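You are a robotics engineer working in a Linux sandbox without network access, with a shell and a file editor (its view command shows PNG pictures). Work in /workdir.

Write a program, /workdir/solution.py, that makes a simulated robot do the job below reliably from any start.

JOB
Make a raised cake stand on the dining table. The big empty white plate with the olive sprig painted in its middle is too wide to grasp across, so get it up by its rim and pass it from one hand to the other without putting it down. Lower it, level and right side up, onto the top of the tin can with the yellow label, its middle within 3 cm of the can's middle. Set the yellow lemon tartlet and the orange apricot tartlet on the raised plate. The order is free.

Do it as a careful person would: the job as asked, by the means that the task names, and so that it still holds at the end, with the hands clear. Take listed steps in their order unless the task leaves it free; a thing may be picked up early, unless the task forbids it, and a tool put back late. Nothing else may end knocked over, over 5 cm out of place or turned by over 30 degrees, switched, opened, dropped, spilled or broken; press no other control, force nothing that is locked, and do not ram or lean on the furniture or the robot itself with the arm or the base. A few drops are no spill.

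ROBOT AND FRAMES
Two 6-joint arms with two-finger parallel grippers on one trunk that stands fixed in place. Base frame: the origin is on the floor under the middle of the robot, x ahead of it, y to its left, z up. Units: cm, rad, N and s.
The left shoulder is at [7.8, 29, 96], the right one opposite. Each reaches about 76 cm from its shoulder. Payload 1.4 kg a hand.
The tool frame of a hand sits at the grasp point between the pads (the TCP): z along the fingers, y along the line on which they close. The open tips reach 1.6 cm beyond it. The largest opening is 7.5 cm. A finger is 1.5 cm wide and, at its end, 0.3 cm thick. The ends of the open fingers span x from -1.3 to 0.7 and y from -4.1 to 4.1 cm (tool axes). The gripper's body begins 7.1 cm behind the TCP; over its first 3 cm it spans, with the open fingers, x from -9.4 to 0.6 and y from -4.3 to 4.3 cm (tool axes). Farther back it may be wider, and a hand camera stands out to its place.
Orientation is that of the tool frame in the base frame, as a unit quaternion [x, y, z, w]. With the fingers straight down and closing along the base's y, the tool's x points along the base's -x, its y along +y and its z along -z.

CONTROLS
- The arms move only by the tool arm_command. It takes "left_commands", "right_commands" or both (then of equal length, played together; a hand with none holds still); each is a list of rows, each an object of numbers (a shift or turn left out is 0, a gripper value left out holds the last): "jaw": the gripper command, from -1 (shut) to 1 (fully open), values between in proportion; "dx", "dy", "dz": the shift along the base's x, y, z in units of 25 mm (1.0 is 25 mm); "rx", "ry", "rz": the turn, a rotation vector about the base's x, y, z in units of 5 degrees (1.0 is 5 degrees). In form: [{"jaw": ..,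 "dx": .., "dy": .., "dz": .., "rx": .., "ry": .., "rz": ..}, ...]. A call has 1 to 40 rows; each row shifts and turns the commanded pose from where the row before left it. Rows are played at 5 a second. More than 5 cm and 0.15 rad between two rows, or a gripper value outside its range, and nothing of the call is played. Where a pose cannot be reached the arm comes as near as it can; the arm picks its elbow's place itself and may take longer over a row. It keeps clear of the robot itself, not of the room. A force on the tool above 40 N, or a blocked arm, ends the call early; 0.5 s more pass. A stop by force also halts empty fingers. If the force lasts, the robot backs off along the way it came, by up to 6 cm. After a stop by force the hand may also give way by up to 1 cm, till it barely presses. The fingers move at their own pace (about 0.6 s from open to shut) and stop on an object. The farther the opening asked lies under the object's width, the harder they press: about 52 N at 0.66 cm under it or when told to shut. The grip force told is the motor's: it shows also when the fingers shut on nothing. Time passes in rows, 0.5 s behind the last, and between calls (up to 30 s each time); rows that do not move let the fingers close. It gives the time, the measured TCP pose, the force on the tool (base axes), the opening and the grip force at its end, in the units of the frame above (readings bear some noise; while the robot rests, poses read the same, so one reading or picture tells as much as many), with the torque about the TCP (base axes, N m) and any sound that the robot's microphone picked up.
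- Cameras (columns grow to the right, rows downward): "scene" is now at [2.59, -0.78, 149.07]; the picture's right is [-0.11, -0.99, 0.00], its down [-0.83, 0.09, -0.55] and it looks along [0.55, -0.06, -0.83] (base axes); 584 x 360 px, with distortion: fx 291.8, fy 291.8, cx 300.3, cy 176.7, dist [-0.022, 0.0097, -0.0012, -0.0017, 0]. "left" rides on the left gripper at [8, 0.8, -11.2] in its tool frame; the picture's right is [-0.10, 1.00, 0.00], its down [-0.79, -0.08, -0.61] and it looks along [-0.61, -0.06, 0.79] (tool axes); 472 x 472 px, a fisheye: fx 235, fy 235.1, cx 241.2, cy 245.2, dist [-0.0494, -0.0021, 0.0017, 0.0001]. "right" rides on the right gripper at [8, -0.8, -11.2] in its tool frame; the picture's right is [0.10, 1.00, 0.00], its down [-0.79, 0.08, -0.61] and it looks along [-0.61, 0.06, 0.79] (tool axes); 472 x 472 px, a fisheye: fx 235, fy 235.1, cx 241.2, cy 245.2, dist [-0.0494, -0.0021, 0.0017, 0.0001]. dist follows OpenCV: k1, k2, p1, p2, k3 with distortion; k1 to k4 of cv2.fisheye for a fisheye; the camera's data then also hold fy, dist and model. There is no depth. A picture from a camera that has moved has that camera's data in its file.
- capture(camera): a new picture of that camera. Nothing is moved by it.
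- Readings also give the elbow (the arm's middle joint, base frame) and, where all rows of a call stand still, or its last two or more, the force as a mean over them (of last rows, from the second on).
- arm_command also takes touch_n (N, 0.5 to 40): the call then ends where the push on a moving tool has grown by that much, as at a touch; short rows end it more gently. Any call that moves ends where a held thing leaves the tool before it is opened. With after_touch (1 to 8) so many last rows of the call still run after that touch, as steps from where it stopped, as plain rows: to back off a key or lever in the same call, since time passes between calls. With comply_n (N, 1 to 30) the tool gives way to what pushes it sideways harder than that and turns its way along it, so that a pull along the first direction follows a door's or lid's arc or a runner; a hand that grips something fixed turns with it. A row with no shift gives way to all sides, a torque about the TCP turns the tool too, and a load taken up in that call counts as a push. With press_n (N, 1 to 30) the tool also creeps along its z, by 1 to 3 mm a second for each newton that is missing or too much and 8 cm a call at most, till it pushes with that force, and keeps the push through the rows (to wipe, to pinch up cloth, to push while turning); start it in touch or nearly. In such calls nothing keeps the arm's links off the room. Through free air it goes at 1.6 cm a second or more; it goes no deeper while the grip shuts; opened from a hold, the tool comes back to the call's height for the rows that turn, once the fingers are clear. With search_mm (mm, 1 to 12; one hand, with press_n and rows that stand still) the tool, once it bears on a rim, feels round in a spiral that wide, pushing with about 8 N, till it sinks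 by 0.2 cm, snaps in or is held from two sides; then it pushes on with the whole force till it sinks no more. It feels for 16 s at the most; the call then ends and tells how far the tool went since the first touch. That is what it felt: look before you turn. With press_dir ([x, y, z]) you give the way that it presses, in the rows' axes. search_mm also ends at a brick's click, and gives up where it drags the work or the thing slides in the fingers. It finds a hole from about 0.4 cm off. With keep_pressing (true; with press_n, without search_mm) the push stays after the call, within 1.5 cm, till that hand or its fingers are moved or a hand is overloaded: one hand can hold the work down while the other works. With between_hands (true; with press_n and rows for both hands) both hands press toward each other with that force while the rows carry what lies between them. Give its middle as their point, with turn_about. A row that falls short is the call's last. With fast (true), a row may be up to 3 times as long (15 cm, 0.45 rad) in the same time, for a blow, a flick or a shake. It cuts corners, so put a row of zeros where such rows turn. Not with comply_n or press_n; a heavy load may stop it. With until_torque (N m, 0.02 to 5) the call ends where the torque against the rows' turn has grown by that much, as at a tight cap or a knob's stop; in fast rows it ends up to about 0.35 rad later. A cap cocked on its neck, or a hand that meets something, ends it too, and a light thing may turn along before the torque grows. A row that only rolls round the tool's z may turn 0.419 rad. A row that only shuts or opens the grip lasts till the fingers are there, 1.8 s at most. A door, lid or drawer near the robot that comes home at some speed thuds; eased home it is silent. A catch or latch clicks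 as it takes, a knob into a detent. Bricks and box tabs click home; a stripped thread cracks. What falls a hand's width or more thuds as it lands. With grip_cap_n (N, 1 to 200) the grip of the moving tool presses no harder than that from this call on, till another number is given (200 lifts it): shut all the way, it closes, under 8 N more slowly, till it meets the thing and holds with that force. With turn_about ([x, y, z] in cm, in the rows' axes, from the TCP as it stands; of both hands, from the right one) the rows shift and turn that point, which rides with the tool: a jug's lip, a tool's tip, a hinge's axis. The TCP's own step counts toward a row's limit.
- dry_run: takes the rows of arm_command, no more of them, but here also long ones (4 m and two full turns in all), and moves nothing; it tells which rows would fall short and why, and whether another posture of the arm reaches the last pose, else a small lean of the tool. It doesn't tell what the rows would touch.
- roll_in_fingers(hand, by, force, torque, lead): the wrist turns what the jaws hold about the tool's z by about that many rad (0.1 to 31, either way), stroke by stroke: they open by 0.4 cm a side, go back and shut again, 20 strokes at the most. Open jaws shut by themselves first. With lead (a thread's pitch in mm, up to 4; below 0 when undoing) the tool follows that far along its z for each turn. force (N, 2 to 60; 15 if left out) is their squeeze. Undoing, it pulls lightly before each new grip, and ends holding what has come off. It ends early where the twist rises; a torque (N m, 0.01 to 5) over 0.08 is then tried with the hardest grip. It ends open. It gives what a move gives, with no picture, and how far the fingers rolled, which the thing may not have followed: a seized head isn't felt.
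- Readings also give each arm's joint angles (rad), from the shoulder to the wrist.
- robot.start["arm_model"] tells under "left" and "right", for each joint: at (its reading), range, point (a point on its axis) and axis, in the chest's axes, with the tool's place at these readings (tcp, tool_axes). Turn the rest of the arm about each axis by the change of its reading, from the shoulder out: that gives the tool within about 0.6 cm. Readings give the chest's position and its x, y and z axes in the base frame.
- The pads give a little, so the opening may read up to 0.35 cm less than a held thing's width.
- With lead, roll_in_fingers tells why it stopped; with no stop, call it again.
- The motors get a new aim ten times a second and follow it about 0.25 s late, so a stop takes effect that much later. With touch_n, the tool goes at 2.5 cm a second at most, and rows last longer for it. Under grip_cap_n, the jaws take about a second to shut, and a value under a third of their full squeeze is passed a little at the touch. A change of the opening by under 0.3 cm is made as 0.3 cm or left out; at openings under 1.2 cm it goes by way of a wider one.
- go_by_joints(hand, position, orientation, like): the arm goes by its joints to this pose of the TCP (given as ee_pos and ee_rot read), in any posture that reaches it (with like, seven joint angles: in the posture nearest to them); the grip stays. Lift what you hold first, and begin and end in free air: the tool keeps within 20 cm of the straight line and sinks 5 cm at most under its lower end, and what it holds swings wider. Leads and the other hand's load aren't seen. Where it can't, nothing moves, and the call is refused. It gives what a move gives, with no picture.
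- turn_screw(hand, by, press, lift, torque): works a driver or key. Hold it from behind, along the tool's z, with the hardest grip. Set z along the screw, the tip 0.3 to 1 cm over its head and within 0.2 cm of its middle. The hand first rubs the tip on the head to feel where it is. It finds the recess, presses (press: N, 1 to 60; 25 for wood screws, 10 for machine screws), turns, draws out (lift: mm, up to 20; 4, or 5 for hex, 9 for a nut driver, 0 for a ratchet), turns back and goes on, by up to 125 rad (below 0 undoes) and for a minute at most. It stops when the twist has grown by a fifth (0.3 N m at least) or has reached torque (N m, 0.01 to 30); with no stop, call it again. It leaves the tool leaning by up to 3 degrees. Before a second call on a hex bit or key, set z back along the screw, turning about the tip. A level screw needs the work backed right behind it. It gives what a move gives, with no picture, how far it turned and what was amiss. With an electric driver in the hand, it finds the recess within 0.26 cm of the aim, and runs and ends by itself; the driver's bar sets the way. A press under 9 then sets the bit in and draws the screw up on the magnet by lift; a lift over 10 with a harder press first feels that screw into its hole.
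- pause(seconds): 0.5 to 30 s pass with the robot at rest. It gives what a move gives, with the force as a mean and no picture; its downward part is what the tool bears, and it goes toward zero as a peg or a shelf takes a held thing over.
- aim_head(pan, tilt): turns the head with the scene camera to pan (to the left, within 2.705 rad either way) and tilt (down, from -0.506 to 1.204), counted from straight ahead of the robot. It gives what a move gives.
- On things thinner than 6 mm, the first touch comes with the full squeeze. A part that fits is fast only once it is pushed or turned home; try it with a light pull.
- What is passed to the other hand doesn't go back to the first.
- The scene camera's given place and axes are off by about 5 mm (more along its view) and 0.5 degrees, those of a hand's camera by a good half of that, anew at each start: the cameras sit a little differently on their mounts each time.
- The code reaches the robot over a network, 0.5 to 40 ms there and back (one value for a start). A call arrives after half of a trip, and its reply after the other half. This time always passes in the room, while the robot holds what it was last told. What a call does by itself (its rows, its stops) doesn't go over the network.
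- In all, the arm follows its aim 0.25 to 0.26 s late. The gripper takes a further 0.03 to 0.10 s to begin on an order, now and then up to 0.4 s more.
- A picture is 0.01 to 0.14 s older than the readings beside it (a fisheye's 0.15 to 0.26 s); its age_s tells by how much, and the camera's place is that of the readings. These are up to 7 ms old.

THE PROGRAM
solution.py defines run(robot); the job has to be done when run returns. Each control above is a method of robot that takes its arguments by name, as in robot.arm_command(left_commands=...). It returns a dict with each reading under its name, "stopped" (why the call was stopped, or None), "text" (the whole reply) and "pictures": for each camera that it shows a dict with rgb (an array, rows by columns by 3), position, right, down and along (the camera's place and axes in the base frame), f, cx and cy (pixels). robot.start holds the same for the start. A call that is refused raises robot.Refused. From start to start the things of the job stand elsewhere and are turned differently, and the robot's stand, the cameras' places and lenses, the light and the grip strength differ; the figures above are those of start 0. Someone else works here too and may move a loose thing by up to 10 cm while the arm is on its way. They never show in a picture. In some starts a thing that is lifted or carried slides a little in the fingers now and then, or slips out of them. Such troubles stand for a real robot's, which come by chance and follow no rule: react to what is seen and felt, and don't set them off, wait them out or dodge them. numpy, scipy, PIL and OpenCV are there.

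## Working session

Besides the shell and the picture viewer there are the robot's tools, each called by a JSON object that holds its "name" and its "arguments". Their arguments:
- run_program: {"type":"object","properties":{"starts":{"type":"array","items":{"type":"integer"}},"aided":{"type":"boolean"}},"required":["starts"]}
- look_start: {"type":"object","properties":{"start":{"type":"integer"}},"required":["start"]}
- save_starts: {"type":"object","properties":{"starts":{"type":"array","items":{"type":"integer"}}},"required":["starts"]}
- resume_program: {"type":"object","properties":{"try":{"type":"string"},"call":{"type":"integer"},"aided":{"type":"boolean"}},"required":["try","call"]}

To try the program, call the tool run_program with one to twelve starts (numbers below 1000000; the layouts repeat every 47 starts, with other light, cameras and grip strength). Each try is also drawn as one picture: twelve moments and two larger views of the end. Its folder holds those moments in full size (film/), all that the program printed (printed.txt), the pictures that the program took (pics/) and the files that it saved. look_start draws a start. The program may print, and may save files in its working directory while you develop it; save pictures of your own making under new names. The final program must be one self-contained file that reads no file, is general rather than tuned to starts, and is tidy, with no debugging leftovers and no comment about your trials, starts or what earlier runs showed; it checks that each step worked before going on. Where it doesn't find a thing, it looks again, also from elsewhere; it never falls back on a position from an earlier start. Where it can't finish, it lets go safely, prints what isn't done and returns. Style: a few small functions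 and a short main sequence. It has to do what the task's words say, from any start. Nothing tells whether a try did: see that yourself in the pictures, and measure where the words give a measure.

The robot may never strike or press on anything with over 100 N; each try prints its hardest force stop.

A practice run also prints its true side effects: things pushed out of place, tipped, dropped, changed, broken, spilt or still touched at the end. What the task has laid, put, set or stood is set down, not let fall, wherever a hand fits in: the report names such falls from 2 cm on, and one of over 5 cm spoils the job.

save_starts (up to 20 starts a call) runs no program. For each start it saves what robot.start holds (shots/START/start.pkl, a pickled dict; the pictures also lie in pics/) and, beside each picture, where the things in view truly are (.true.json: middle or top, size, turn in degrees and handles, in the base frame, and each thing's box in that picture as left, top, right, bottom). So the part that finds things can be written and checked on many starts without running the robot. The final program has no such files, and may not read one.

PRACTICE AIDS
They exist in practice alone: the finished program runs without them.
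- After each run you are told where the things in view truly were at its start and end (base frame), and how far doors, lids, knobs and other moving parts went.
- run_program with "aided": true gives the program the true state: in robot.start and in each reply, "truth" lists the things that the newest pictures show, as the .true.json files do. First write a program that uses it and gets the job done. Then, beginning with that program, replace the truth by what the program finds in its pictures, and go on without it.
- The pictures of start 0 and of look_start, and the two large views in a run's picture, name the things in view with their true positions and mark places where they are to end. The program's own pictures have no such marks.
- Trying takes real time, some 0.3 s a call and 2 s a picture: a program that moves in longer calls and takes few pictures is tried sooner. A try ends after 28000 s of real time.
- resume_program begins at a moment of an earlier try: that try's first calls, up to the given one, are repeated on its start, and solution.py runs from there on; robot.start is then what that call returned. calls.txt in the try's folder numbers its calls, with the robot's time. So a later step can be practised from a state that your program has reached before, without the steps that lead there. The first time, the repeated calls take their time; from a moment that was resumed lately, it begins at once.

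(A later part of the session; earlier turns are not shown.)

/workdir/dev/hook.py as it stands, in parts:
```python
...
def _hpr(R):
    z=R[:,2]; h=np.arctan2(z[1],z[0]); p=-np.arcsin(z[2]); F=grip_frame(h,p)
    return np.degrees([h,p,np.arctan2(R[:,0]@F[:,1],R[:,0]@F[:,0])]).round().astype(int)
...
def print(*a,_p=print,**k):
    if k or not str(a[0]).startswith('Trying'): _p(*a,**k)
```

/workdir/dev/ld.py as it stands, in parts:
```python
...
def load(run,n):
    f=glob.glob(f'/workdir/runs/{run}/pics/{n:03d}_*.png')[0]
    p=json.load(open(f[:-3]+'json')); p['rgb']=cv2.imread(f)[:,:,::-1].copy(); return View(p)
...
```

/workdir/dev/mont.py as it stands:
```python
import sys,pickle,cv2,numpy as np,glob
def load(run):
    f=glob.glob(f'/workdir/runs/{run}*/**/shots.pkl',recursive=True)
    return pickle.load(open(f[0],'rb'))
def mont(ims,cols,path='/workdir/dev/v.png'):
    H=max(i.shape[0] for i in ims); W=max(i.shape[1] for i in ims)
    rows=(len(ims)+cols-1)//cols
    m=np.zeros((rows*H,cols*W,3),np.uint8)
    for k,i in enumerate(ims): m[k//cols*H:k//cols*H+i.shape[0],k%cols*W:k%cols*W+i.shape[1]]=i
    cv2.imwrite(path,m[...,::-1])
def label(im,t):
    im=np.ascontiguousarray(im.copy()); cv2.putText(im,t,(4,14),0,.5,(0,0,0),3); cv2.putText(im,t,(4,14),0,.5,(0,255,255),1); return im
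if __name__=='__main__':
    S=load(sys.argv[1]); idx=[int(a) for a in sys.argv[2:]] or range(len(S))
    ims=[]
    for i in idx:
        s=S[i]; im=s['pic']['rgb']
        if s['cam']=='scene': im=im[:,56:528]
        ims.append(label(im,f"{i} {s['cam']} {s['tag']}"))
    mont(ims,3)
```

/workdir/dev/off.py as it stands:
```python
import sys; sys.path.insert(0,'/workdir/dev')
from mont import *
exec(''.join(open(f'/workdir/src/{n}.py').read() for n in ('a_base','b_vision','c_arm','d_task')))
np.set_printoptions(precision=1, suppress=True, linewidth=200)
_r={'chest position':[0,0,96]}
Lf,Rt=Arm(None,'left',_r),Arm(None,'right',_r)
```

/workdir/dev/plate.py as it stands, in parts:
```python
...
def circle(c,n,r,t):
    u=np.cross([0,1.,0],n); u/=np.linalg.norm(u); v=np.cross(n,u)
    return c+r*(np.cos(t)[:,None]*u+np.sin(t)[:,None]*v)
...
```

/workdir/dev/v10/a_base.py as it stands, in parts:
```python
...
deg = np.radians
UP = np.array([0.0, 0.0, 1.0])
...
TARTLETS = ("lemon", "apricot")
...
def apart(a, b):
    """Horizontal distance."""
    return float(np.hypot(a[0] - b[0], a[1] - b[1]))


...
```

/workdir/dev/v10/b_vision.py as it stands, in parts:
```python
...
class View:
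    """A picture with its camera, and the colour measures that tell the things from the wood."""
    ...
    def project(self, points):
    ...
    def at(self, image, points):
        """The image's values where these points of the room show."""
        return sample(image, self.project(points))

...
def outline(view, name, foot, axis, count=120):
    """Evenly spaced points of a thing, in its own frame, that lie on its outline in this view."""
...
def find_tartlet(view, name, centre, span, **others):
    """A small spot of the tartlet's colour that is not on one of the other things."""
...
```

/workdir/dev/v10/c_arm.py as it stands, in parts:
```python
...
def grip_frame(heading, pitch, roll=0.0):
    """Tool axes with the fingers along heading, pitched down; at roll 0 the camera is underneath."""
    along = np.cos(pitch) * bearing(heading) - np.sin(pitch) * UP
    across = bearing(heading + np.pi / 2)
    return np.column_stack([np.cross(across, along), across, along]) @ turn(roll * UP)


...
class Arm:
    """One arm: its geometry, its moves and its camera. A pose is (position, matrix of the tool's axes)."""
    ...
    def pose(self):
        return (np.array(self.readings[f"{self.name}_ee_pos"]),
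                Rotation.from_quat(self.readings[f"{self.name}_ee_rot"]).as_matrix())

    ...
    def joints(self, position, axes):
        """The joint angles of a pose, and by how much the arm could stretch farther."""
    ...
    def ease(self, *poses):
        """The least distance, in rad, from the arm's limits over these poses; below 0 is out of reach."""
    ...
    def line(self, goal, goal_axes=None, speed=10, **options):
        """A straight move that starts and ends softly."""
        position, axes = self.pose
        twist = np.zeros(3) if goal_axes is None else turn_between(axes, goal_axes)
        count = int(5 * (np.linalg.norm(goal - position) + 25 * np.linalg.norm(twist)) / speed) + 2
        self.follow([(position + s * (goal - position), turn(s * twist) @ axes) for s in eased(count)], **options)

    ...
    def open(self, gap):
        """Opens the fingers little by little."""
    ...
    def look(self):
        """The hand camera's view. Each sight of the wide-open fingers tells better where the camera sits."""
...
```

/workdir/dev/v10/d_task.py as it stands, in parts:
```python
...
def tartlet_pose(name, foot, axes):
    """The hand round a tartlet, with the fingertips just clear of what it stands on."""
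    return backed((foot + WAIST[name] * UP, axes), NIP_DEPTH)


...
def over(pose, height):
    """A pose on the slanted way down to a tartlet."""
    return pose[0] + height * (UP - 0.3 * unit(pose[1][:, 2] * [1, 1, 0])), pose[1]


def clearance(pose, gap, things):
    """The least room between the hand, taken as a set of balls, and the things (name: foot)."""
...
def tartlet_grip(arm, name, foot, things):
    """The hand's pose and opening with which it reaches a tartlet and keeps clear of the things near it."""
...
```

View /workdir/dev/v.png

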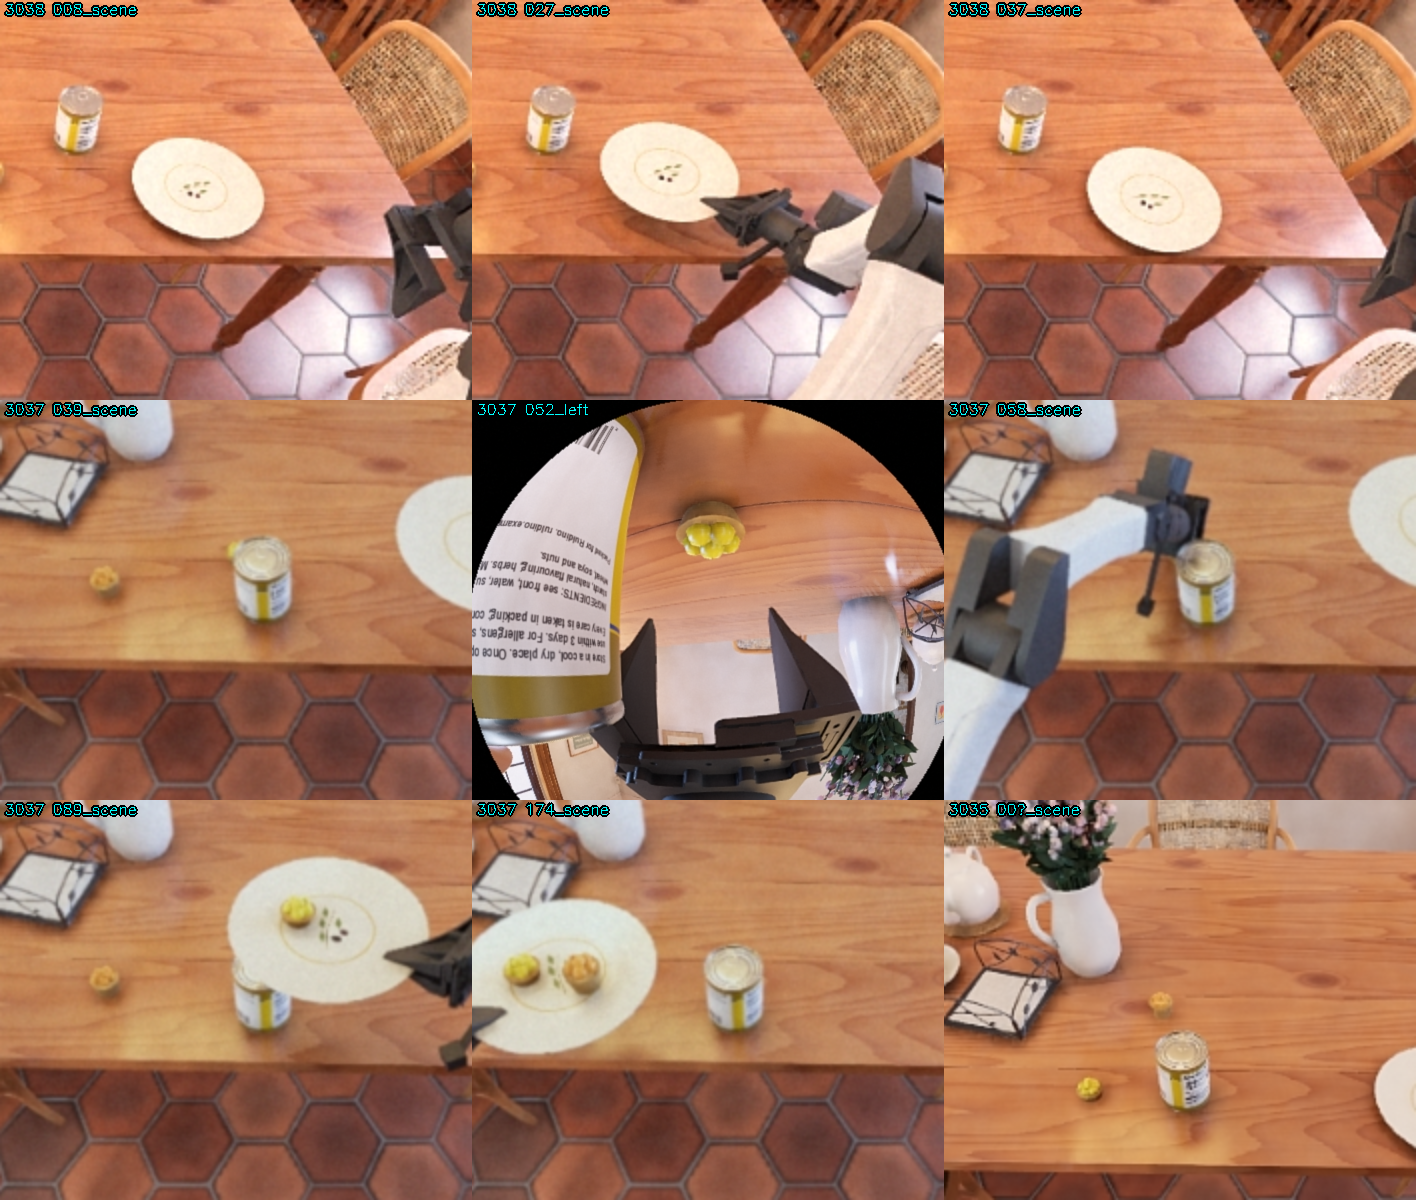

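```bash
cd /workdir/dev && cat > t90.py <<'E'
from off import *
import json
things={'can':np.array([56,2.3,76.5]),'apricot':np.array([58.9,28.2,76.5])}
foot=np.array([65.7,6.7,76.5])
g,gap=tartlet_grip(Lf,'lemon',foot,things); z=g[1][:,2]
print(np.degrees([np.arctan2(z[1],z[0]),-np.arcsin(z[2])]),gap,[round(float(clearance(over(g,h),gap,things)),1) for h in range(0,18,2)],Lf.ease(g))
print([round(float(clearance((g[0]+h*UP,g[1]),gap,things)),1) for h in range(0,18,2)])
for t in json.load(open('/workdir/shots/27/pics/000_scene.true.json'))['things']: print(t['name'],t.get('centre'),t.get('size'))
rows=[]
for st in range(47):
    tr=json.load(open(f'/workdir/shots/{st}/pics/000_scene.true.json'))['things']
    T={t['name']:np.array(t['centre']) for t in tr if 'centre' in t}
    far=max((apart(T[k+' tartlet'],Lf.base),k) for k in TARTLETS if k+' tartlet' in T)
    oth=min(((p[1],k,p) for k,p in T.items() if k[:3] not in('din','can','lem','apr') and p[2]>76 and p[0]<110),key=lambda x:x[0])
    rows.append((round(far[0],1),st,T[far[1]+' tartlet'][:2],oth[1],oth[2][:2]))
for r in sorted(rows,key=lambda r:-r[0])[:10]: print(r)
print(sorted(round(float(r[4][1])) for r in rows))
E
python3 t90.py
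```

```text
[-57.3  40. ] 6.3 [0.0, 0.1, 0.4, 1.2, 1.5, 2.0, 2.6, 4.0, 5.8] 0.22894298916183686
[0.0, 0.0, 0.3, 0.5, 1.1, 1.7, 2.7, 4.0, 5.7]
dinner plate [56.8, -39.4, 77.4] [25.0, 23.8, 1.8]
can of fruit [59.6, 6.2, 82.2] [8.5, 8.5, 11.5]
lemon tartlet [59.6, 23.0, 78.1] [4.6, 4.6, 3.2]
apricot tartlet [80.4, 11.7, 78.8] [4.6, 4.6, 4.6]Traceback (most recent call last):
  File "/workdir/dev/t90.py", line 14, in <module>
    oth=min(((p[1],k,p) for k,p in T.items() if k[:3] not in('din','can','lem','apr') and p[2]>76 and p[0]<110),key=lambda x:x[0])
ValueError: min() iterable argument is empty
```

```bash
cd /workdir/dev && cat > t90.py <<'E'
from off import *
import json
things={'can':np.array([56,2.3,76.5]),'apricot':np.array([58.9,28.2,76.5])}
foot=np.array([65.7,6.7,76.5])
for hd in (-51,-57,-63,-69,-75,-81):
  for p in (38,42):
    g=tartlet_pose('lemon',foot,grip_frame(deg(hd),deg(p))); j,s=Lf.joints(*g)
    print(hd,p,[round(float(clearance(over(g,h),6.3,things)),1) for h in (0,5,10)],round(Lf.ease(g,over(g,10)),2),j,round(s,1))
rows={}
for f in sorted(glob.glob('/workdir/runs/*/shots.pkl'),reverse=True):
    run=f.split('/')[-2]; L=int(run.split('start')[1])%47
    if int(run[:3])<30 or L in rows: continue
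    S=pickle.load(open(f,'rb')); s=[s for s in S if s['cam']=='scene' and s.get('truth') and 'lift_plate' in s['tag']]
    if not s: continue
    tr=s[0]['truth']; T={t['name']:np.array(t['centre']) for t in tr if 'centre' in t}
    if L==27: [print(t['name'],t.get('centre'),t.get('size')) for t in tr]
    far=max((apart(T[k+' tartlet'],Lf.base),k) for k in TARTLETS if k+' tartlet' in T)
    oth=min(((p[1],k,p) for k,p in T.items() if k[:3] not in('din','can','lem','apr') and 95>p[2]>76 and p[0]<125),key=lambda x:x[0],default=(0,'',np.zeros(3)))
    rows[L]=((round(far[0],1),L,T[far[1]+' tartlet'][:2],oth[1],oth[2][:2]))
for r in sorted(rows.values(),key=lambda r:-r[0])[:10]: print(r)
print(sorted((round(float(r[4][1])),round(float(r[4][0]))) for r in rows.values()))
E
python3 t90.py
```

```text
-51 38 [-0.1, 0.4, 1.7] 0.39 [-0.3  1.2  0.8  0.1 -0.5  0.4] 3.9
-51 42 [-0.1, 0.3, 1.7] 0.27 [-0.3  1.2  0.6  0.3 -0.4  0.4] 2.7
-57 38 [0.0, 1.0, 2.0] 0.29 [-0.3  1.2  0.7  0.2 -0.6  0.5] 2.9
-57 42 [0.0, 1.0, 2.0] 0.18 [-0.3  1.3  0.5  0.4 -0.5  0.5] 1.8
-63 38 [0.1, 1.3, 2.3] 0.18 [-0.2  1.3  0.5  0.4 -0.6  0.6] 1.8
-63 42 [0.2, 1.3, 2.3] 0.07 [-0.3  1.4  0.3  0.6 -0.6  0.6] 0.7
-69 38 [0.3, 1.6, 2.7] 0.05 [-0.2  1.4  0.3  0.6 -0.7  0.7] 0.5
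-69 42 [0.2, 1.5, 2.7] -0.05 [-0.2  1.5  0.   0.8 -0.7  0.8] -0.5
-75 38 [0.5, 1.9, 3.0] -0.14 [-0.2  1.5  0.   0.8 -0.8  0.9] -1.0
-75 42 [0.2, 1.7, 3.0] -0.23 [-0.2  1.5  0.   0.9 -0.7  0.9] -1.9
-81 38 [0.7, 2.2, 3.5] -0.34 [-0.2  1.5  0.   0.9 -0.8  1. ] -2.7
-81 42 [0.4, 2.0, 3.5] -0.42 [-0.2  1.5  0.   1.  -0.8  1. ] -3.4
dinner plate [56.8, -39.4, 77.4] [25.0, 23.8, 1.8]
can of fruit [59.6, 6.2, 82.2] [8.5, 8.5, 11.5]
lemon tartlet [59.6, 23.0, 78.1] [4.6, 4.6, 3.2]
apricot tartlet [80.4, 11.7, 78.8] [4.6, 4.6, 4.6]
(76.6, 27, array([80.4, 11.7]), '', array([0., 0.]))
(72.3, 28, array([75.8, 11.1]), '', array([0., 0.]))
(71.7, 33, array([75.4, 11.8]), '', array([0., 0.]))
(70.3, 19, array([73.1,  9.1]), '', array([0., 0.]))
(70.2, 40, array([75.3, 19. ]), '', array([0., 0.]))
(69.4, 20, array([73.9, 15.8]), '', array([0., 0.]))
(68.5, 12, array([71.5,  9.8]), '', array([0., 0.]))
(68.3, 37, array([73.4, 19.1]), '', array([0., 0.]))
(68.1, 15, array([73. , 17.8]), '', array([0., 0.]))
(67.4, 16, array([71. , 12.2]), '', array([0., 0.]))
[(0, 0), (0, 0), (0, 0), (0, 0), (0, 0), (0, 0), (0, 0), (0, 0), (0, 0), (0, 0), (0, 0), (0, 0), (0, 0), (0, 0), (0, 0), (0, 0), (0, 0), (0, 0), (0, 0), (0, 0), (0, 0), (0, 0), (0, 0), (0, 0), (0, 0), (0, 0), (0, 0), (0, 0), (0, 0), (0, 0), (0, 0), (0, 0), (0, 0), (0, 0), (0, 0), (0, 0), (0, 0), (0, 0), (0, 0), (0, 0), (0, 0), (0, 0), (0, 0), (0, 0), (0, 0), (0, 0), (53, 53)]
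```

```bash
cd /workdir/dev && cat > t91.py <<'E'
from off import *
import json
rows={}
for f in sorted(glob.glob('/workdir/runs/*/shots.pkl'),reverse=True):
    run=f.split('/')[-2]; L=int(run.split('start')[1])%47
    if int(run[:3])<30: continue
    for s in pickle.load(open(f,'rb')):
        for t in s.get('truth') or []:
            if 'centre' in t and t['name'][:3] not in('din','can','lem','apr'): rows.setdefault(L,{}).setdefault(t['name'],(t['centre'],t['size']))
print(rows.get(27)); print({L:r['flower jug'][0][:2] for L,r in sorted(rows.items()) if 'flower jug' in r})
d='/workdir/runs/084_start3035/pics/'
n=sorted(glob.glob(d+'00?_scene.png'))[-1][:-4]
j=json.load(open(n+'.json')); j=j.get('camera',j); j['rgb']=cv2.imread(n+'.png')[...,::-1].copy(); v=View(j)
xs=np.arange(115,45,-.1); ys=np.arange(50,-30,-.1)
P=np.stack(np.meshgrid(xs,ys,[76.5],indexing='ij'),-1)[:,:,0]
im=np.ascontiguousarray(v.at(v.rgb,P).astype(np.uint8))
to=lambda x,y:(int((50-y)*10),int((115-x)*10))
for x in range(50,115,10): cv2.line(im,to(x,50),to(x,-30),(255,255,255)); cv2.putText(im,str(x),to(x,50),0,.5,(0,0,0))
for y in range(-20,50,10): cv2.line(im,to(115,y),to(45,y),(255,255,255)); cv2.putText(im,str(y),to(46,y),0,.5,(0,0,0))
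cv2.circle(im,to(6,30),720,(0,255,0)); cv2.circle(im,to(6,-30),850,(0,0,255))
for c in ((86.4,-4.3),(82.4,5.6)): cv2.circle(im,to(*c),124,(0,0,0))
mont([im],1)
E
python3 t91.py
```

```text
Traceback (most recent call last):
  File "/workdir/dev/t91.py", line 9, in <module>
    if 'centre' in t and t['name'][:3] not in('din','can','lem','apr'): rows.setdefault(L,{}).setdefault(t['name'],(t['centre'],t['size']))
                                                                                                                                ~^^^^^^^^
KeyError: 'size'
```

```bash
cd /workdir/dev && sed -i "s/t\['size'\]/t.get('size')/" t91.py && python3 t91.py
```

```text
{'wire napkin holder': ([83.0, 44.5, 81.1], [18.6, 18.6, 9.2]), 'white napkin': ([83.0, 44.5, 77.8], None), 'flower jug': ([95.1, 29.6, 86.6], [17.9, 13.3, 20.1]), 'flower bunch': ([96.9, 27.6, 101.9], [32.1, 22.9, 49.7])}
{0: [90.1, 24.6], 1: [95.1, 24.6], 2: [95.1, 29.6], 3: [95.1, 29.6], 4: [85.1, 39.6], 5: [95.1, 34.6], 6: [53.4, 52.9], 7: [95.1, 29.6], 8: [95.1, 24.6], 9: [95.1, 24.6], 10: [95.1, 34.6], 11: [95.1, 29.6], 12: [95.1, 29.6], 13: [95.1, 24.6], 14: [95.1, 29.6], 15: [95.1, 29.6], 16: [95.1, 29.6], 17: [95.1, 29.6], 18: [95.1, 29.6], 19: [95.3, 3.2], 20: [95.1, 34.6], 21: [90.1, 29.6], 22: [90.1, 34.6], 23: [90.1, 29.6], 24: [95.1, 34.6], 25: [95.1, 24.6], 26: [95.1, 29.6], 27: [95.1, 29.6], 28: [95.1, 29.6], 29: [95.1, 29.6], 30: [95.1, 24.6], 31: [95.3, 3.2], 32: [90.1, 34.6], 33: [95.1, 29.6], 34: [95.1, 34.6], 35: [90.1, 29.6], 36: [95.1, 29.6], 37: [95.1, 29.6], 38: [90.1, 29.6], 39: [95.1, 29.6], 40: [95.1, 29.6], 41: [90.1, 29.6], 42: [95.1, 29.6], 43: [90.1, 24.6], 44: [95.1, 29.6], 45: [90.1, 24.6], 46: [95.1, 29.6]}
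```

View /workdir/dev/v.png

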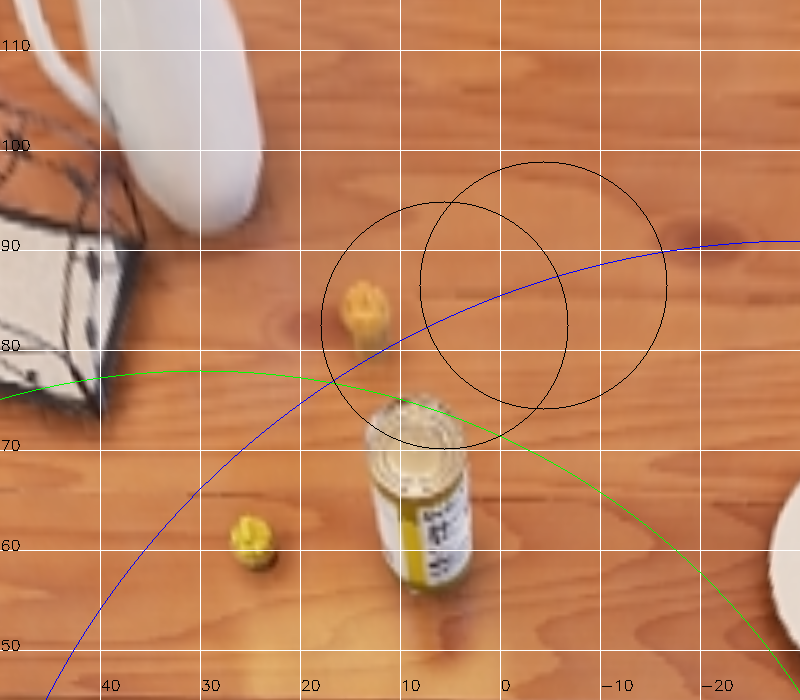

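```bash
cd /workdir/dev && cat > t92.py <<'E'
from off import *
import json,os
def pic(d,n):
    j=json.load(open(d+n+'.json')); j=j.get('camera',j); j['rgb']=cv2.imread(d+n+'.png')[...,::-1].copy(); return j
ims=[]
if __name__=='__main__':
  for run,k,c,sl in (('083_start3015','lemon',(54.9,26.6),slice(2,6)),('083_start3025','lemon',(50,24),slice(2,6)),('084_start3040','apricot',(54.8,29.7),slice(5,9)),('084_start3044','apricot',(62.9,26.5),slice(5,9))):
    d=f'/workdir/runs/{run}/pics/'; c=np.array([*c,76.5])
    for n in [f[:-4] for f in sorted(os.listdir(d)) if f.endswith('left.png')][sl]:
        p=pic(d,n); v=View(p); s=find_tartlet(v,k,c,4.8)
        print(run,n,s and (s.foot-c,round(float(s.quality),2)))
        im=label(p['rgb'],run[-4:]+' '+n); cv2.circle(im,tuple(v.project(c+2*UP).astype(int).tolist()),4,(0,0,255),-1)
        if s:
            for q in v.project(outline(v,k+' with crust'*(k=='lemon'),s.foot,UP,30)+s.foot): cv2.circle(im,tuple(q.round().astype(int).tolist()),1,(0,200,0),-1)
        ims.append(im[:280,:400])
  mont(ims,4)
E
python3 t92.py
```

```text
083_start3015 044_left (array([ 3.6, -0.2, -1.8]), 0.57)
083_start3015 048_left (array([ 0.6, -0.5,  0.1]), 0.73)
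083_start3015 060_left (array([ 4.1, -0.2, -2.1]), 0.54)
083_start3015 064_left (array([ 0.6, -0.4,  0.1]), 0.71)
083_start3025 045_left (array([ 0.2, -0.4,  1.6]), 0.74)
083_start3025 049_left None
083_start3025 061_left (array([5.5, 2.9, 1.4]), 0.65)
083_start3025 064_left (array([5.5, 2.8, 1.2]), 0.67)
084_start3040 088_left (array([ 1.8, -0.5,  0.6]), 0.74)
084_start3040 091_left None
084_start3040 105_left None
084_start3040 108_left None
084_start3044 089_left (array([ 1.3, -0.7,  1.7]), 0.7)
084_start3044 092_left None
084_start3044 107_left (array([-8.3, -2.1,  1.6]), 0.72)
084_start3044 110_left (array([-8.8, -2. ,  1.7]), 0.78)
```

View /workdir/dev/v.png

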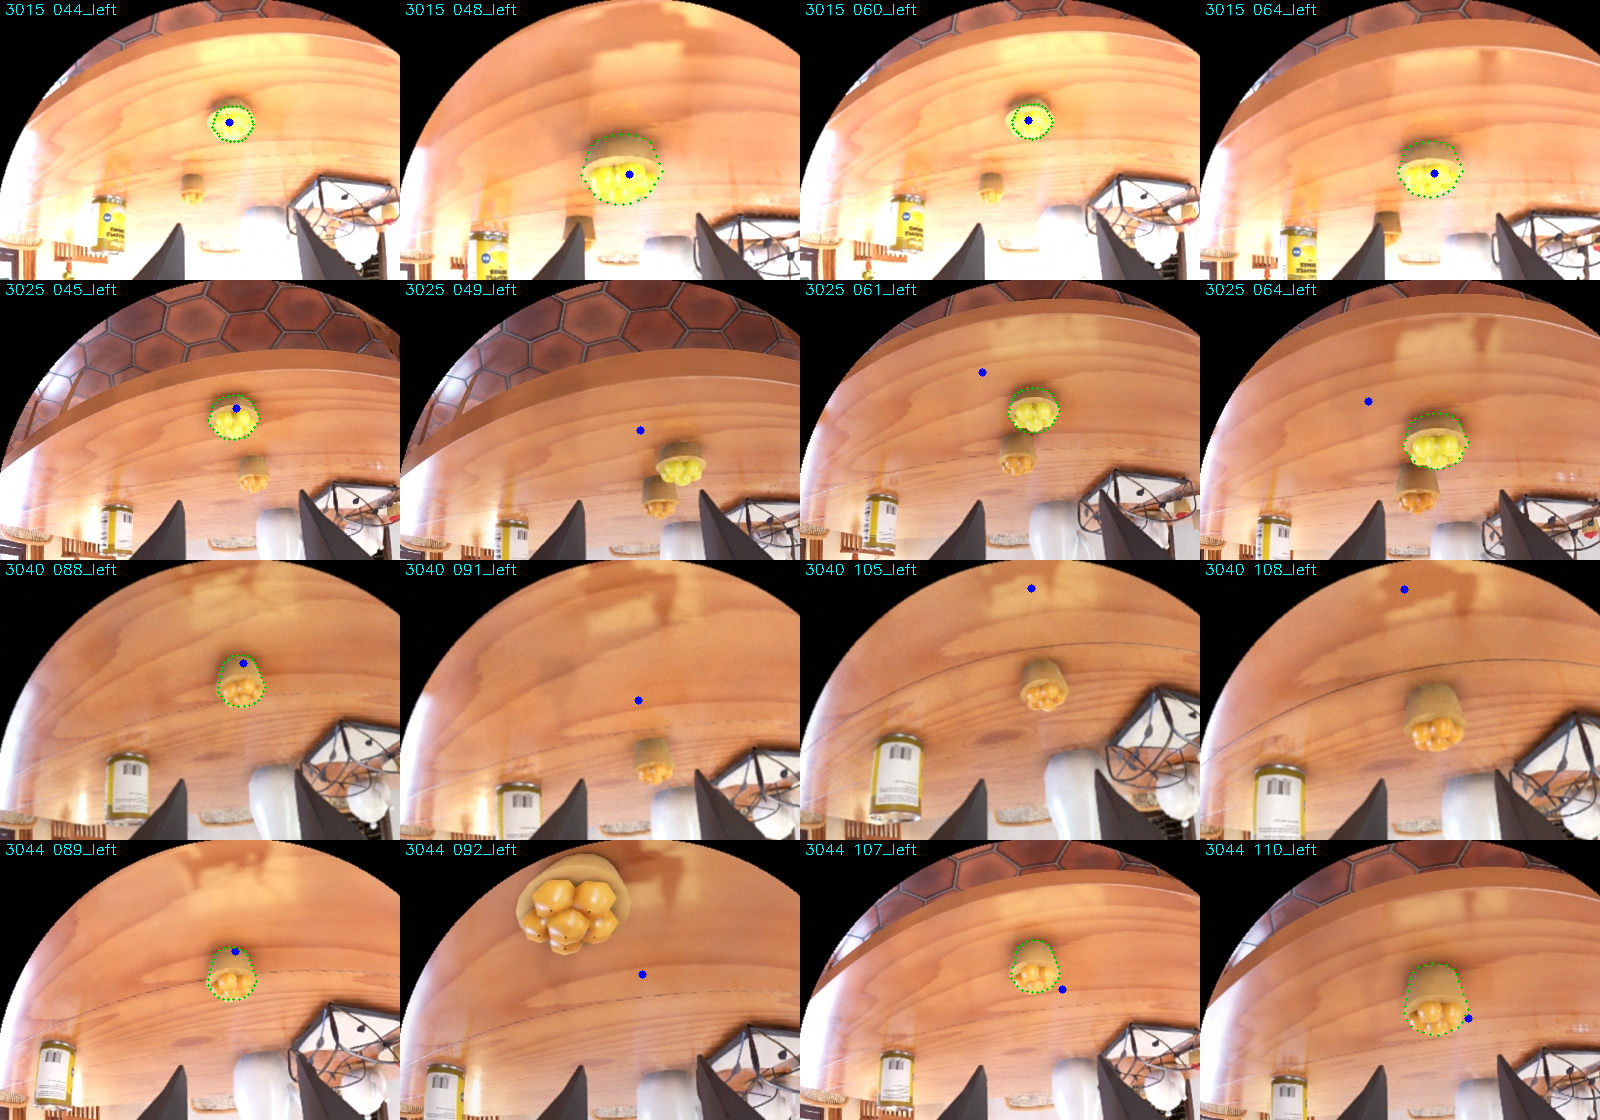

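{"name": "run_program", "arguments": {"starts": [3047,3049,3050,3051,3052,3053,3054,3055,3056,3057,3058,3059]}}

```text
start 3047: the program ran to its end; ended at 217 s after 145 calls; force stops 0; side effects: none; picture: runs/085_start3047/film.png
truly, at the start (base frame, cm): dinner plate middle [62.3, -25.6, 77.4], turned 91.0 degrees; can of fruit middle [58.5, 5.9, 82.2], turned 176.0 degrees; lemon tartlet middle [51.4, 19.7, 78.1], turned -94.0 degrees; apricot tartlet middle [64.4, 18.5, 78.8], turned -166.0 degrees
truly, at the end (base frame, cm): dinner plate middle [58.6, 6.0, 88.9], turned 118.0 degrees; can of fruit middle [58.5, 5.9, 82.2], turned 176.0 degrees; lemon tartlet middle [58.5, 9.9, 90.5], turned -101.0 degrees; apricot tartlet middle [54.7, 3.8, 91.2], turned 180.0 degrees
Done.

start 3049: the program ran to its end; ended at 232 s after 147 calls; force stops 0; side effects: none; picture: runs/085_start3049/film.png
truly, at the start (base frame, cm): dinner plate middle [49.3, -39.5, 77.4], turned 24.0 degrees; can of fruit middle [66.6, -12.7, 82.2], turned -28.0 degrees; lemon tartlet middle [49.6, 16.2, 78.1], turned -175.0 degrees; apricot tartlet middle [68.1, 22.8, 78.8], turned 54.0 degrees
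truly, at the end (base frame, cm): dinner plate middle [66.6, -12.6, 88.9], turned 49.0 degrees; can of fruit middle [66.6, -12.7, 82.2], turned -28.0 degrees; lemon tartlet middle [67.3, -8.4, 90.5], turned 169.0 degrees; apricot tartlet middle [62.3, -13.9, 91.2], turned 28.0 degrees
Done.

start 3050: the program ran to its end; ended at 237 s after 170 calls; force stops 0; side effects: none; picture: runs/085_start3050/film.png
truly, at the start (base frame, cm): dinner plate middle [54.1, -41.0, 77.4], turned -24.0 degrees; can of fruit middle [68.5, 0.4, 82.2], turned 88.0 degrees; lemon tartlet middle [52.3, 11.0, 78.1], turned 115.0 degrees; apricot tartlet middle [58.2, 24.0, 78.8], turned 71.0 degrees
truly, at the end (base frame, cm): dinner plate middle [68.6, 0.5, 88.9], turned 18.0 degrees; can of fruit middle [68.5, 0.4, 82.2], turned 88.0 degrees; lemon tartlet middle [68.8, 4.5, 90.5], turned 111.0 degrees; apricot tartlet middle [64.7, -0.8, 91.2], turned 50.0 degrees
Done.

start 3051: the program ran to its end; ended at 227 s after 154 calls; force stops 0; side effects: none; picture: runs/085_start3051/film.png
truly, at the start (base frame, cm): dinner plate middle [52.1, -28.5, 77.4], turned -21.0 degrees; can of fruit middle [65.8, -4.2, 82.2], turned 111.0 degrees; lemon tartlet middle [53.4, -0.5, 78.1], turned -74.0 degrees; apricot tartlet middle [60.2, 21.2, 78.8], turned -179.0 degrees
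truly, at the end (base frame, cm): dinner plate middle [65.5, -4.2, 88.9], turned -4.0 degrees; can of fruit middle [65.8, -4.2, 82.2], turned 111.0 degrees; lemon tartlet middle [65.3, -0.1, 90.5], turned -76.0 degrees; apricot tartlet middle [61.6, -7.8, 91.2], turned 159.0 degrees
Done.

start 3052: the program ran to its end; ended at 227 s after 148 calls; force stops 0; side effects: none; picture: runs/085_start3052/film.png
truly, at the start (base frame, cm): dinner plate middle [53.1, -32.4, 77.4], turned -172.0 degrees; can of fruit middle [67.2, 7.3, 82.2], turned -150.0 degrees; lemon tartlet middle [49.4, 17.8, 78.1], turned -122.0 degrees; apricot tartlet middle [65.5, 24.5, 78.8], turned 53.0 degrees
truly, at the end (base frame, cm): dinner plate middle [66.6, 7.3, 88.9], turned -120.0 degrees; can of fruit middle [67.2, 7.3, 82.2], turned -150.0 degrees; lemon tartlet middle [65.0, 11.3, 90.5], turned -107.0 degrees; apricot tartlet middle [63.5, 4.1, 91.2], turned 56.0 degrees
Done.

start 3053: the program ran to its end; ended at 222 s after 143 calls; force stops 0; side effects: none; picture: runs/085_start3053/film.png
truly, at the start (base frame, cm): dinner plate middle [47.5, -46.6, 77.4], turned -95.0 degrees; can of fruit middle [71.6, -2.8, 82.2], turned -164.0 degrees; lemon tartlet middle [49.3, 6.3, 78.1], turned 18.0 degrees; apricot tartlet middle [67.0, 22.3, 78.8], turned 162.0 degrees
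truly, at the end (base frame, cm): dinner plate middle [71.9, -2.5, 88.9], turned -44.0 degrees; can of fruit middle [71.6, -2.8, 82.2], turned -164.0 degrees; lemon tartlet middle [70.6, 1.9, 90.5], turned 31.0 degrees; apricot tartlet middle [67.6, -4.9, 91.2], turned 150.0 degrees
Done.

start 3054: the program ran to its end; ended at 262 s after 181 calls; force stops 0; side effects: none; picture: runs/085_start3054/film.png
truly, at the start (base frame, cm): dinner plate middle [55.1, -26.8, 77.4], turned -157.0 degrees; can of fruit middle [75.0, -9.8, 82.2], turned -81.0 degrees; lemon tartlet middle [50.4, 17.2, 78.1], turned 101.0 degrees; apricot tartlet middle [64.6, 12.1, 78.8], turned -166.0 degrees
truly, at the end (base frame, cm): dinner plate middle [74.2, -9.7, 88.9], turned -112.0 degrees; can of fruit middle [75.0, -9.8, 82.2], turned -81.0 degrees; lemon tartlet middle [72.7, -5.3, 90.5], turned 115.0 degrees; apricot tartlet middle [71.5, -12.5, 91.2], turned -150.0 degrees
Done.

start 3055: the program ran to its end; ended at 233 s after 155 calls; force stops 0; side effects: none; picture: runs/085_start3055/film.png
truly, at the start (base frame, cm): dinner plate middle [52.2, -34.7, 77.4], turned -82.0 degrees; can of fruit middle [62.4, -13.1, 82.2], turned 16.0 degrees; lemon tartlet middle [47.2, 20.0, 78.1], turned -136.0 degrees; apricot tartlet middle [70.9, 23.1, 78.8], turned -57.0 degrees
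truly, at the end (base frame, cm): dinner plate middle [62.0, -13.1, 88.9], turned -53.0 degrees; can of fruit middle [62.4, -13.1, 82.2], turned 16.0 degrees; lemon tartlet middle [63.7, -9.6, 90.5], turned -175.0 degrees; apricot tartlet middle [57.4, -13.4, 91.2], turned -89.0 degrees
Trying again: the lemon tartlet is not where it was
Done.

start 3056: the program ran to its end; ended at 256 s after 163 calls; force stops 0; side effects: none; picture: runs/085_start3056/film.png
truly, at the start (base frame, cm): dinner plate middle [53.4, -36.4, 77.4], turned -7.0 degrees; can of fruit middle [74.0, 1.9, 82.2], turned 41.0 degrees; lemon tartlet middle [53.4, -3.2, 78.1], turned 130.0 degrees; apricot tartlet middle [59.8, 18.6, 78.8], turned 121.0 degrees
truly, at the end (base frame, cm): dinner plate middle [73.6, 1.9, 88.9], turned 36.0 degrees; can of fruit middle [74.0, 1.9, 82.2], turned 41.0 degrees; lemon tartlet middle [72.9, 6.2, 90.5], turned 147.0 degrees; apricot tartlet middle [69.9, -0.5, 91.2], turned 118.0 degrees
Trying again: the lemon tartlet is not where it was
Done.

start 3057: the program ran to its end; ended at 224 s after 150 calls; force stops 0; side effects: none; picture: runs/085_start3057/film.png
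truly, at the start (base frame, cm): dinner plate middle [54.5, -32.6, 77.4], turned 150.0 degrees; can of fruit middle [64.5, -7.2, 82.2], turned -56.0 degrees; lemon tartlet middle [48.9, 5.2, 78.1], turned -108.0 degrees; apricot tartlet middle [71.3, 18.5, 78.8], turned -79.0 degrees
truly, at the end (base frame, cm): dinner plate middle [63.8, -7.3, 88.9], turned 177.0 degrees; can of fruit middle [64.5, -7.2, 82.2], turned -56.0 degrees; lemon tartlet middle [64.9, -3.2, 90.5], turned -111.0 degrees; apricot tartlet middle [60.3, -8.5, 91.2], turned -102.0 degrees
Done.

start 3058: the program ran to its end; ended at 217 s after 145 calls; force stops 0; side effects: none; picture: runs/085_start3058/film.png
truly, at the start (base frame, cm): dinner plate middle [53.9, -34.8, 77.4], turned 21.0 degrees; can of fruit middle [76.2, 4.2, 82.2], turned 69.0 degrees; lemon tartlet middle [62.3, 8.6, 78.1], turned 84.0 degrees; apricot tartlet middle [70.7, 19.4, 78.8], turned 123.0 degrees
truly, at the end (base frame, cm): dinner plate middle [75.6, 4.2, 88.9], turned 64.0 degrees; can of fruit middle [76.2, 4.2, 82.2], turned 69.0 degrees; lemon tartlet middle [75.0, 8.5, 90.5], turned 91.0 degrees; apricot tartlet middle [72.7, 1.9, 91.2], turned 121.0 degrees
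Done.

start 3059: the program ran to its end; ended at 256 s after 169 calls; force stops 1, the hardest at 40 N; side effects: none; picture: runs/085_start3059/film.png
truly, at the start (base frame, cm): dinner plate middle [45.5, -30.9, 77.4], turned 106.0 degrees; can of fruit middle [66.9, 8.1, 82.2], turned 65.0 degrees; lemon tartlet middle [45.8, 20.9, 78.1], turned -80.0 degrees; apricot tartlet middle [56.6, 15.4, 78.8], turned -53.0 degrees
truly, at the end (base frame, cm): dinner plate middle [67.1, 8.2, 88.9], turned 133.0 degrees; can of fruit middle [66.9, 8.1, 82.2], turned 65.0 degrees; lemon tartlet middle [66.0, 12.8, 90.5], turned -79.0 degrees; apricot tartlet middle [63.4, 5.7, 91.2], turned -47.0 degrees
Trying again: the left arm stopped in row 1 (left hand): the force on the tool passed its limit at 40 N (the readings are from after the stop); the commanded pose is now the measured one
Done.
```

View /workdir/runs/085_start3059/film.png

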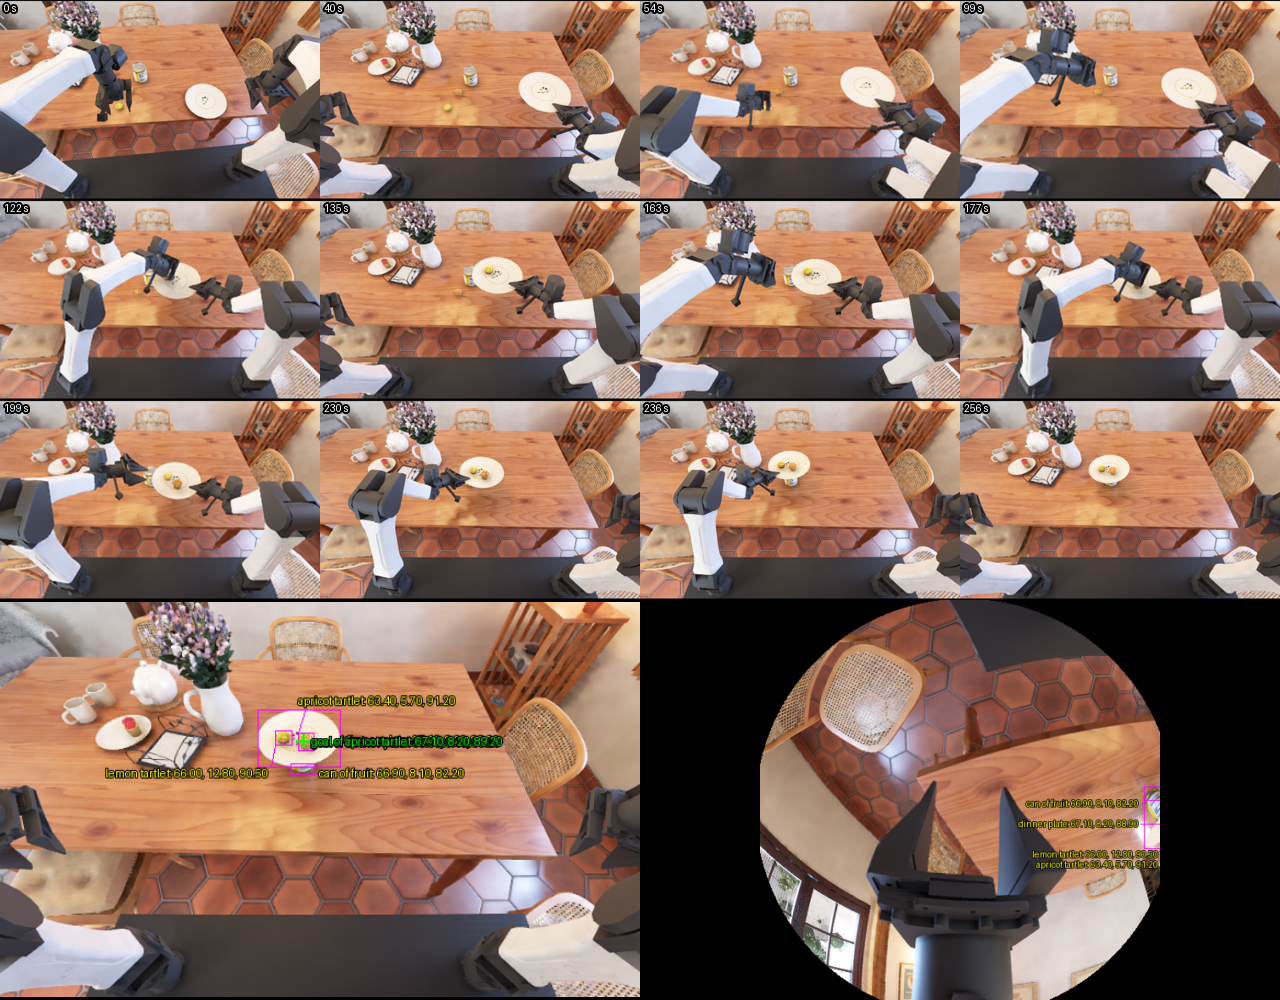

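```bash
cd /workdir/runs; cat 085_start3059/calls.txt | sed 's/ s arm_command/a/; s/ s capture/C/' | tr '\n' ';'; echo; ls 085_start3059/pics | grep png | sed 's/.png//; s/_scene/s/; s/_left/L/; s/_right/R/' | tr '\n' ' '; cat ../dev/x.sh; cat 085_start3059/pics/000_left.json
```

```text
1 0.1C;2 0.1C;3 1.7 s pause;4 3.1a;5 9.0a;6 11.3a;7 12.4 s aim_head;8 12.4C;9 17.2a;10 17.2C;11 19.9a;12 19.9C;13 21.5a;14 22.6a;15 22.6C;16 25.6a;17 26.9a;18 26.9C;19 28.7a;20 28.7C;21 30.9a;22 34.4a;23 34.4C;24 38.4a;25 38.5C;26 39.9a;27 39.9C;28 40.0C;29 40.1C;30 40.5C;31 40.6C;32 42.4a;33 42.4C;34 43.7a;35 43.7C;36 49.1a;37 50.8a;38 51.9a;39 51.9C;40 54.3a;41 54.3C;42 56.6a;43 57.8a;44 58.7a;45 60.2 s pause;46 65.0a;47 69.9a;48 69.9C;49 70.0C;50 70.4C;51 70.5C;52 72.5a;53 72.5C;54 78.0a;55 79.7a;56 80.8a;57 80.8C;58 83.1a;59 84.2a;60 84.2C;61 86.6a;62 87.9a;63 92.8a;64 92.8C;65 96.3a;66 99.2a;67 99.2C;68 102.5a;69 102.5C;70 105.9a;71 105.9C;72 107.3a;73 107.3C;74 108.8a;75 108.8C;76 108.9C;77 111.4a;78 112.5a;79 112.5C;80 115.5a;81 116.7a;82 118.6a;83 120.1a;84 122.0a;85 124.1a;86 130.8a;87 130.9C;88 131.0C;89 131.1C;90 131.5C;91 131.7C;92 133.7a;93 133.7C;94 135.1a;95 135.2C;96 140.8a;97 142.7a;98 142.7C;99 145.1a;100 146.2a;101 146.2C;102 148.5a;103 149.6a;104 152.3a;105 153.3 s pause;106 153.3C;107 155.5a;108 155.5C;109 157.0a;110 157.0C;111 160.4a;112 160.4C;113 163.4a;114 163.4C;115 165.6a;116 165.6C;117 167.1a;118 167.1C;119 167.2C;120 169.8a;121 170.9a;122 170.9C;123 173.6a;124 174.7a;125 176.8a;126 178.2a;127 180.1a;128 182.0a;129 189.1a;130 189.1C;131 189.2C;132 196.5a;133 196.5C;134 199.4a;135 200.5a;136 200.5C;137 202.1a;138 202.1C;139 204.3a;140 206.8a;141 208.1a;142 210.0a;143 210.0C;144 212.7a;145 212.7C;146 215.5a;147 218.1a;148 220.2a;149 226.7a;150 226.7C;151 229.8a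;152 229.8C;153 232.6a;154 232.6C;155 234.1a;156 234.1C;157 234.2C;158 235.7a;159 235.7C;160 235.8C;161 238.5a;162 238.5C;163 241.5a;164 243.4a;165 245.9a;166 248.8a;167 255.8a;168 255.8C;169 255.9C;
000L 000R 000s 001L 002R 009s 011R 014R 017R 021R 023R 027s 029s 031s 032s 033s 034s 035s 037s 039s 044L 047L 056s 057s 058s 059s 061s 066L 070L 075s 079s 081s 083s 085s 087s 088s 091L 102s 103s 104s 105s 106s 108s 110s 114L 117L 123s 125s 127s 129L 131s 133s 135s 136s 139L 149s 150s 152L 156L 158L 164s 166s 172s 174s 176s 178s 179s 181s 182L 184L 191s 192s #!/bin/sh
# experiment: src code + given run()
cd /workdir; cat src/a_base.py src/b_vision.py src/c_arm.py src/d_task.py "$1" dev/hook.py > solution.py
{"position": [22.47, 14.67, 111.16], "right": [0.0971, 0.9953, -0.0072], "down": [0.789, -0.0726, 0.61], "along": [0.6066, -0.065, -0.7923], "f": 235.0, "cx": 241.2, "cy": 245.2, "fy": 235.1, "dist": [-0.0494, -0.0021, 0.0017, 0.0001], "model": "fisheye", "age_s": 0.202}
```

```bash
cd /workdir && cat > dev/x15.py <<'E'


def run(robot):
    r=dict(robot.start); arm=Arm(robot,'left',r)
    print(r['text'][:900],end='\n')
    print(arm.joints(*arm.pose),_hpr(arm.pose[1]),end='\n')
    print('camera at',arm.pose[0]+arm.pose[1]@Arm.CAMERA,end='\n')
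    v=arm.look(); robot.capture(camera='scene')
    s=find_tartlet(v,'lemon',np.array([45.8,20.9,77]),4.8); print(s,arm.mounting_errors,end='\n')
    print(robot.pause(seconds=1)['text'][:500],end='\n')
E
sh dev/x.sh dev/x15.py; cd dev; python3 - <<'E'
from t92 import *
d='/workdir/runs/085_start3059/pics/'; c=np.array([45.8,20.9,76.5]); ims=[]
for n in ('044_left','047_left','066_left','070_left'):
    p=pic(d,n); v=View(p); s=find_tartlet(v,'lemon',c,4.8); print(n,v.place,s.foot,round(s.quality,2))
    im=label(p['rgb'],n)
    for q in v.project(outline(v,'lemon with crust',s.foot,UP,30)+s.foot): cv2.circle(im,tuple(q.round().astype(int).tolist()),1,(0,200,0),-1)
    ims.append(im)
mont(ims,4)
E
```

```text
044_left [28.6 26.5 93. ] [46.1 21.3 76.1] 0.73
047_left [31.2 24.9 85. ] [46.2 20.9 76.1] 0.72
066_left [28.6 26.4 93.1] [46.1 21.3 76.1] 0.71
070_left [31.5 25.2 84.6] [46.2 20.9 76.1] 0.72
```

{"name": "resume_program", "arguments": {"try": "085_start3059", "call": 43}}

```text
start 3059: the program ran to its end; ended at 60 s after 3 calls; force stops 0; side effects: dinner plate is still touched; picture: runs/086_start3059/film.png
truly, at the start (base frame, cm): dinner plate middle [45.5, -30.9, 77.4], turned 106.0 degrees; can of fruit middle [66.9, 8.1, 82.2], turned 65.0 degrees; lemon tartlet middle [45.8, 20.9, 78.1], turned -80.0 degrees; apricot tartlet middle [56.6, 15.4, 78.8], turned -53.0 degrees
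truly, at the end (base frame, cm): dinner plate middle [45.4, -30.6, 98.2], turned 63.0 degrees; can of fruit middle [66.9, 8.1, 82.2], turned 65.0 degrees; lemon tartlet middle [45.8, 20.9, 78.1], turned -80.0 degrees; apricot tartlet middle [56.6, 15.4, 78.8], turned -53.0 degrees; wire napkin holder middle [73.0, 54.5, 81.1], turned 166.0 degrees; white napkin middle [73.0, 54.5, 77.8], its own corners [[82.3, 60.0, 77.7], [81.7, 60.2, 77.8], [81.8, 59.7, 77.9], [81.8, 59.5, 78.0]], 27% lying open; flower jug middle [85.1, 39.6, 86.6], turned 130.0 degrees
clock: 57.8
left_ee_pos: [45.65, 21.28, 77.86]
left_ee_rot: [0.085, 0.919, -0.032, 0.383]
left_wrist_force: [-12.9, 1.4, 14.7]
left_ft_torque: [0.42, -0.07, 0.36]
left_finger_gap: 7.48
left_grip_force: 0.1
left_joint angles: [0.229, 0.464, 0.0, 2.384, -0.494, 1.609, 0.028]
left_elbow: [19.39, 26.89, 119.6]
right_ee_pos: [35.51, -32.97, 99.67]
right_ee_rot: [0.478, 0.595, 0.494, 0.416]
right_wrist_force: [-0.8, -1.1, -8.4]
right_ft_torque: [-0.12, 0.46, 0.04]
right_finger_gap: 0.35
right_grip_force: 54.2
right_joint angles: [-0.63, -0.445, 0.0, 2.918, -0.66, 0.761, 1.37]
right_elbow: [-1.59, -24.5, 119.79]
left joints allow a turn about the tool's z of: [2.094, -2.094]
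chest position: [-0.03, -0.01, 95.99]
chest axes: [[1.0, 0.0, 0.0004], [0.0, 1.0, 0.0002], [-0.0004, -0.0002, 1.0]]
head pan, tilt: [0.002, 0.951]
(array([-0.2,  0.5,  2.1, -0.5,  0. , -0. ]), np.float64(26.85577160773497)) [-10  45   1]
camera at [30.8 24.  80.3]
Seen(foot=array([46.6, 20.7, 76.3]), axis=array([0., 0., 1.]), quality=np.float64(0.5)) [array([-0. ,  0.1, -0.1])]
clock: 59.7
left_ee_pos: [45.65, 21.28, 77.86]
left_ee_rot: [0.085, 0.919, -0.032, 0.383]
left_wrist_force: [-13.0, 2.1, 13.7]
left_mean force: [-13.49, 2.13, 14.18]
left_ft_torque: [0.41, -0.08, 0.34]
left_finger_gap: 7.48
left_grip_force: 0.0
left_joint angles: [0.229, 0.464, 0.0, 2.384, -0.494, 1.609, 0.028]
left_elbow: [19.39, 26.89, 119.6]
right_ee_pos: [35.51, -32.97, 99.67]
right_ee_rot: [0.478, 0.595, 0.494, 0.416]
right_wrist_force: [-0.1, -0.9, -7.7]
right_mean force: [-0.17, -0.81, -8
```

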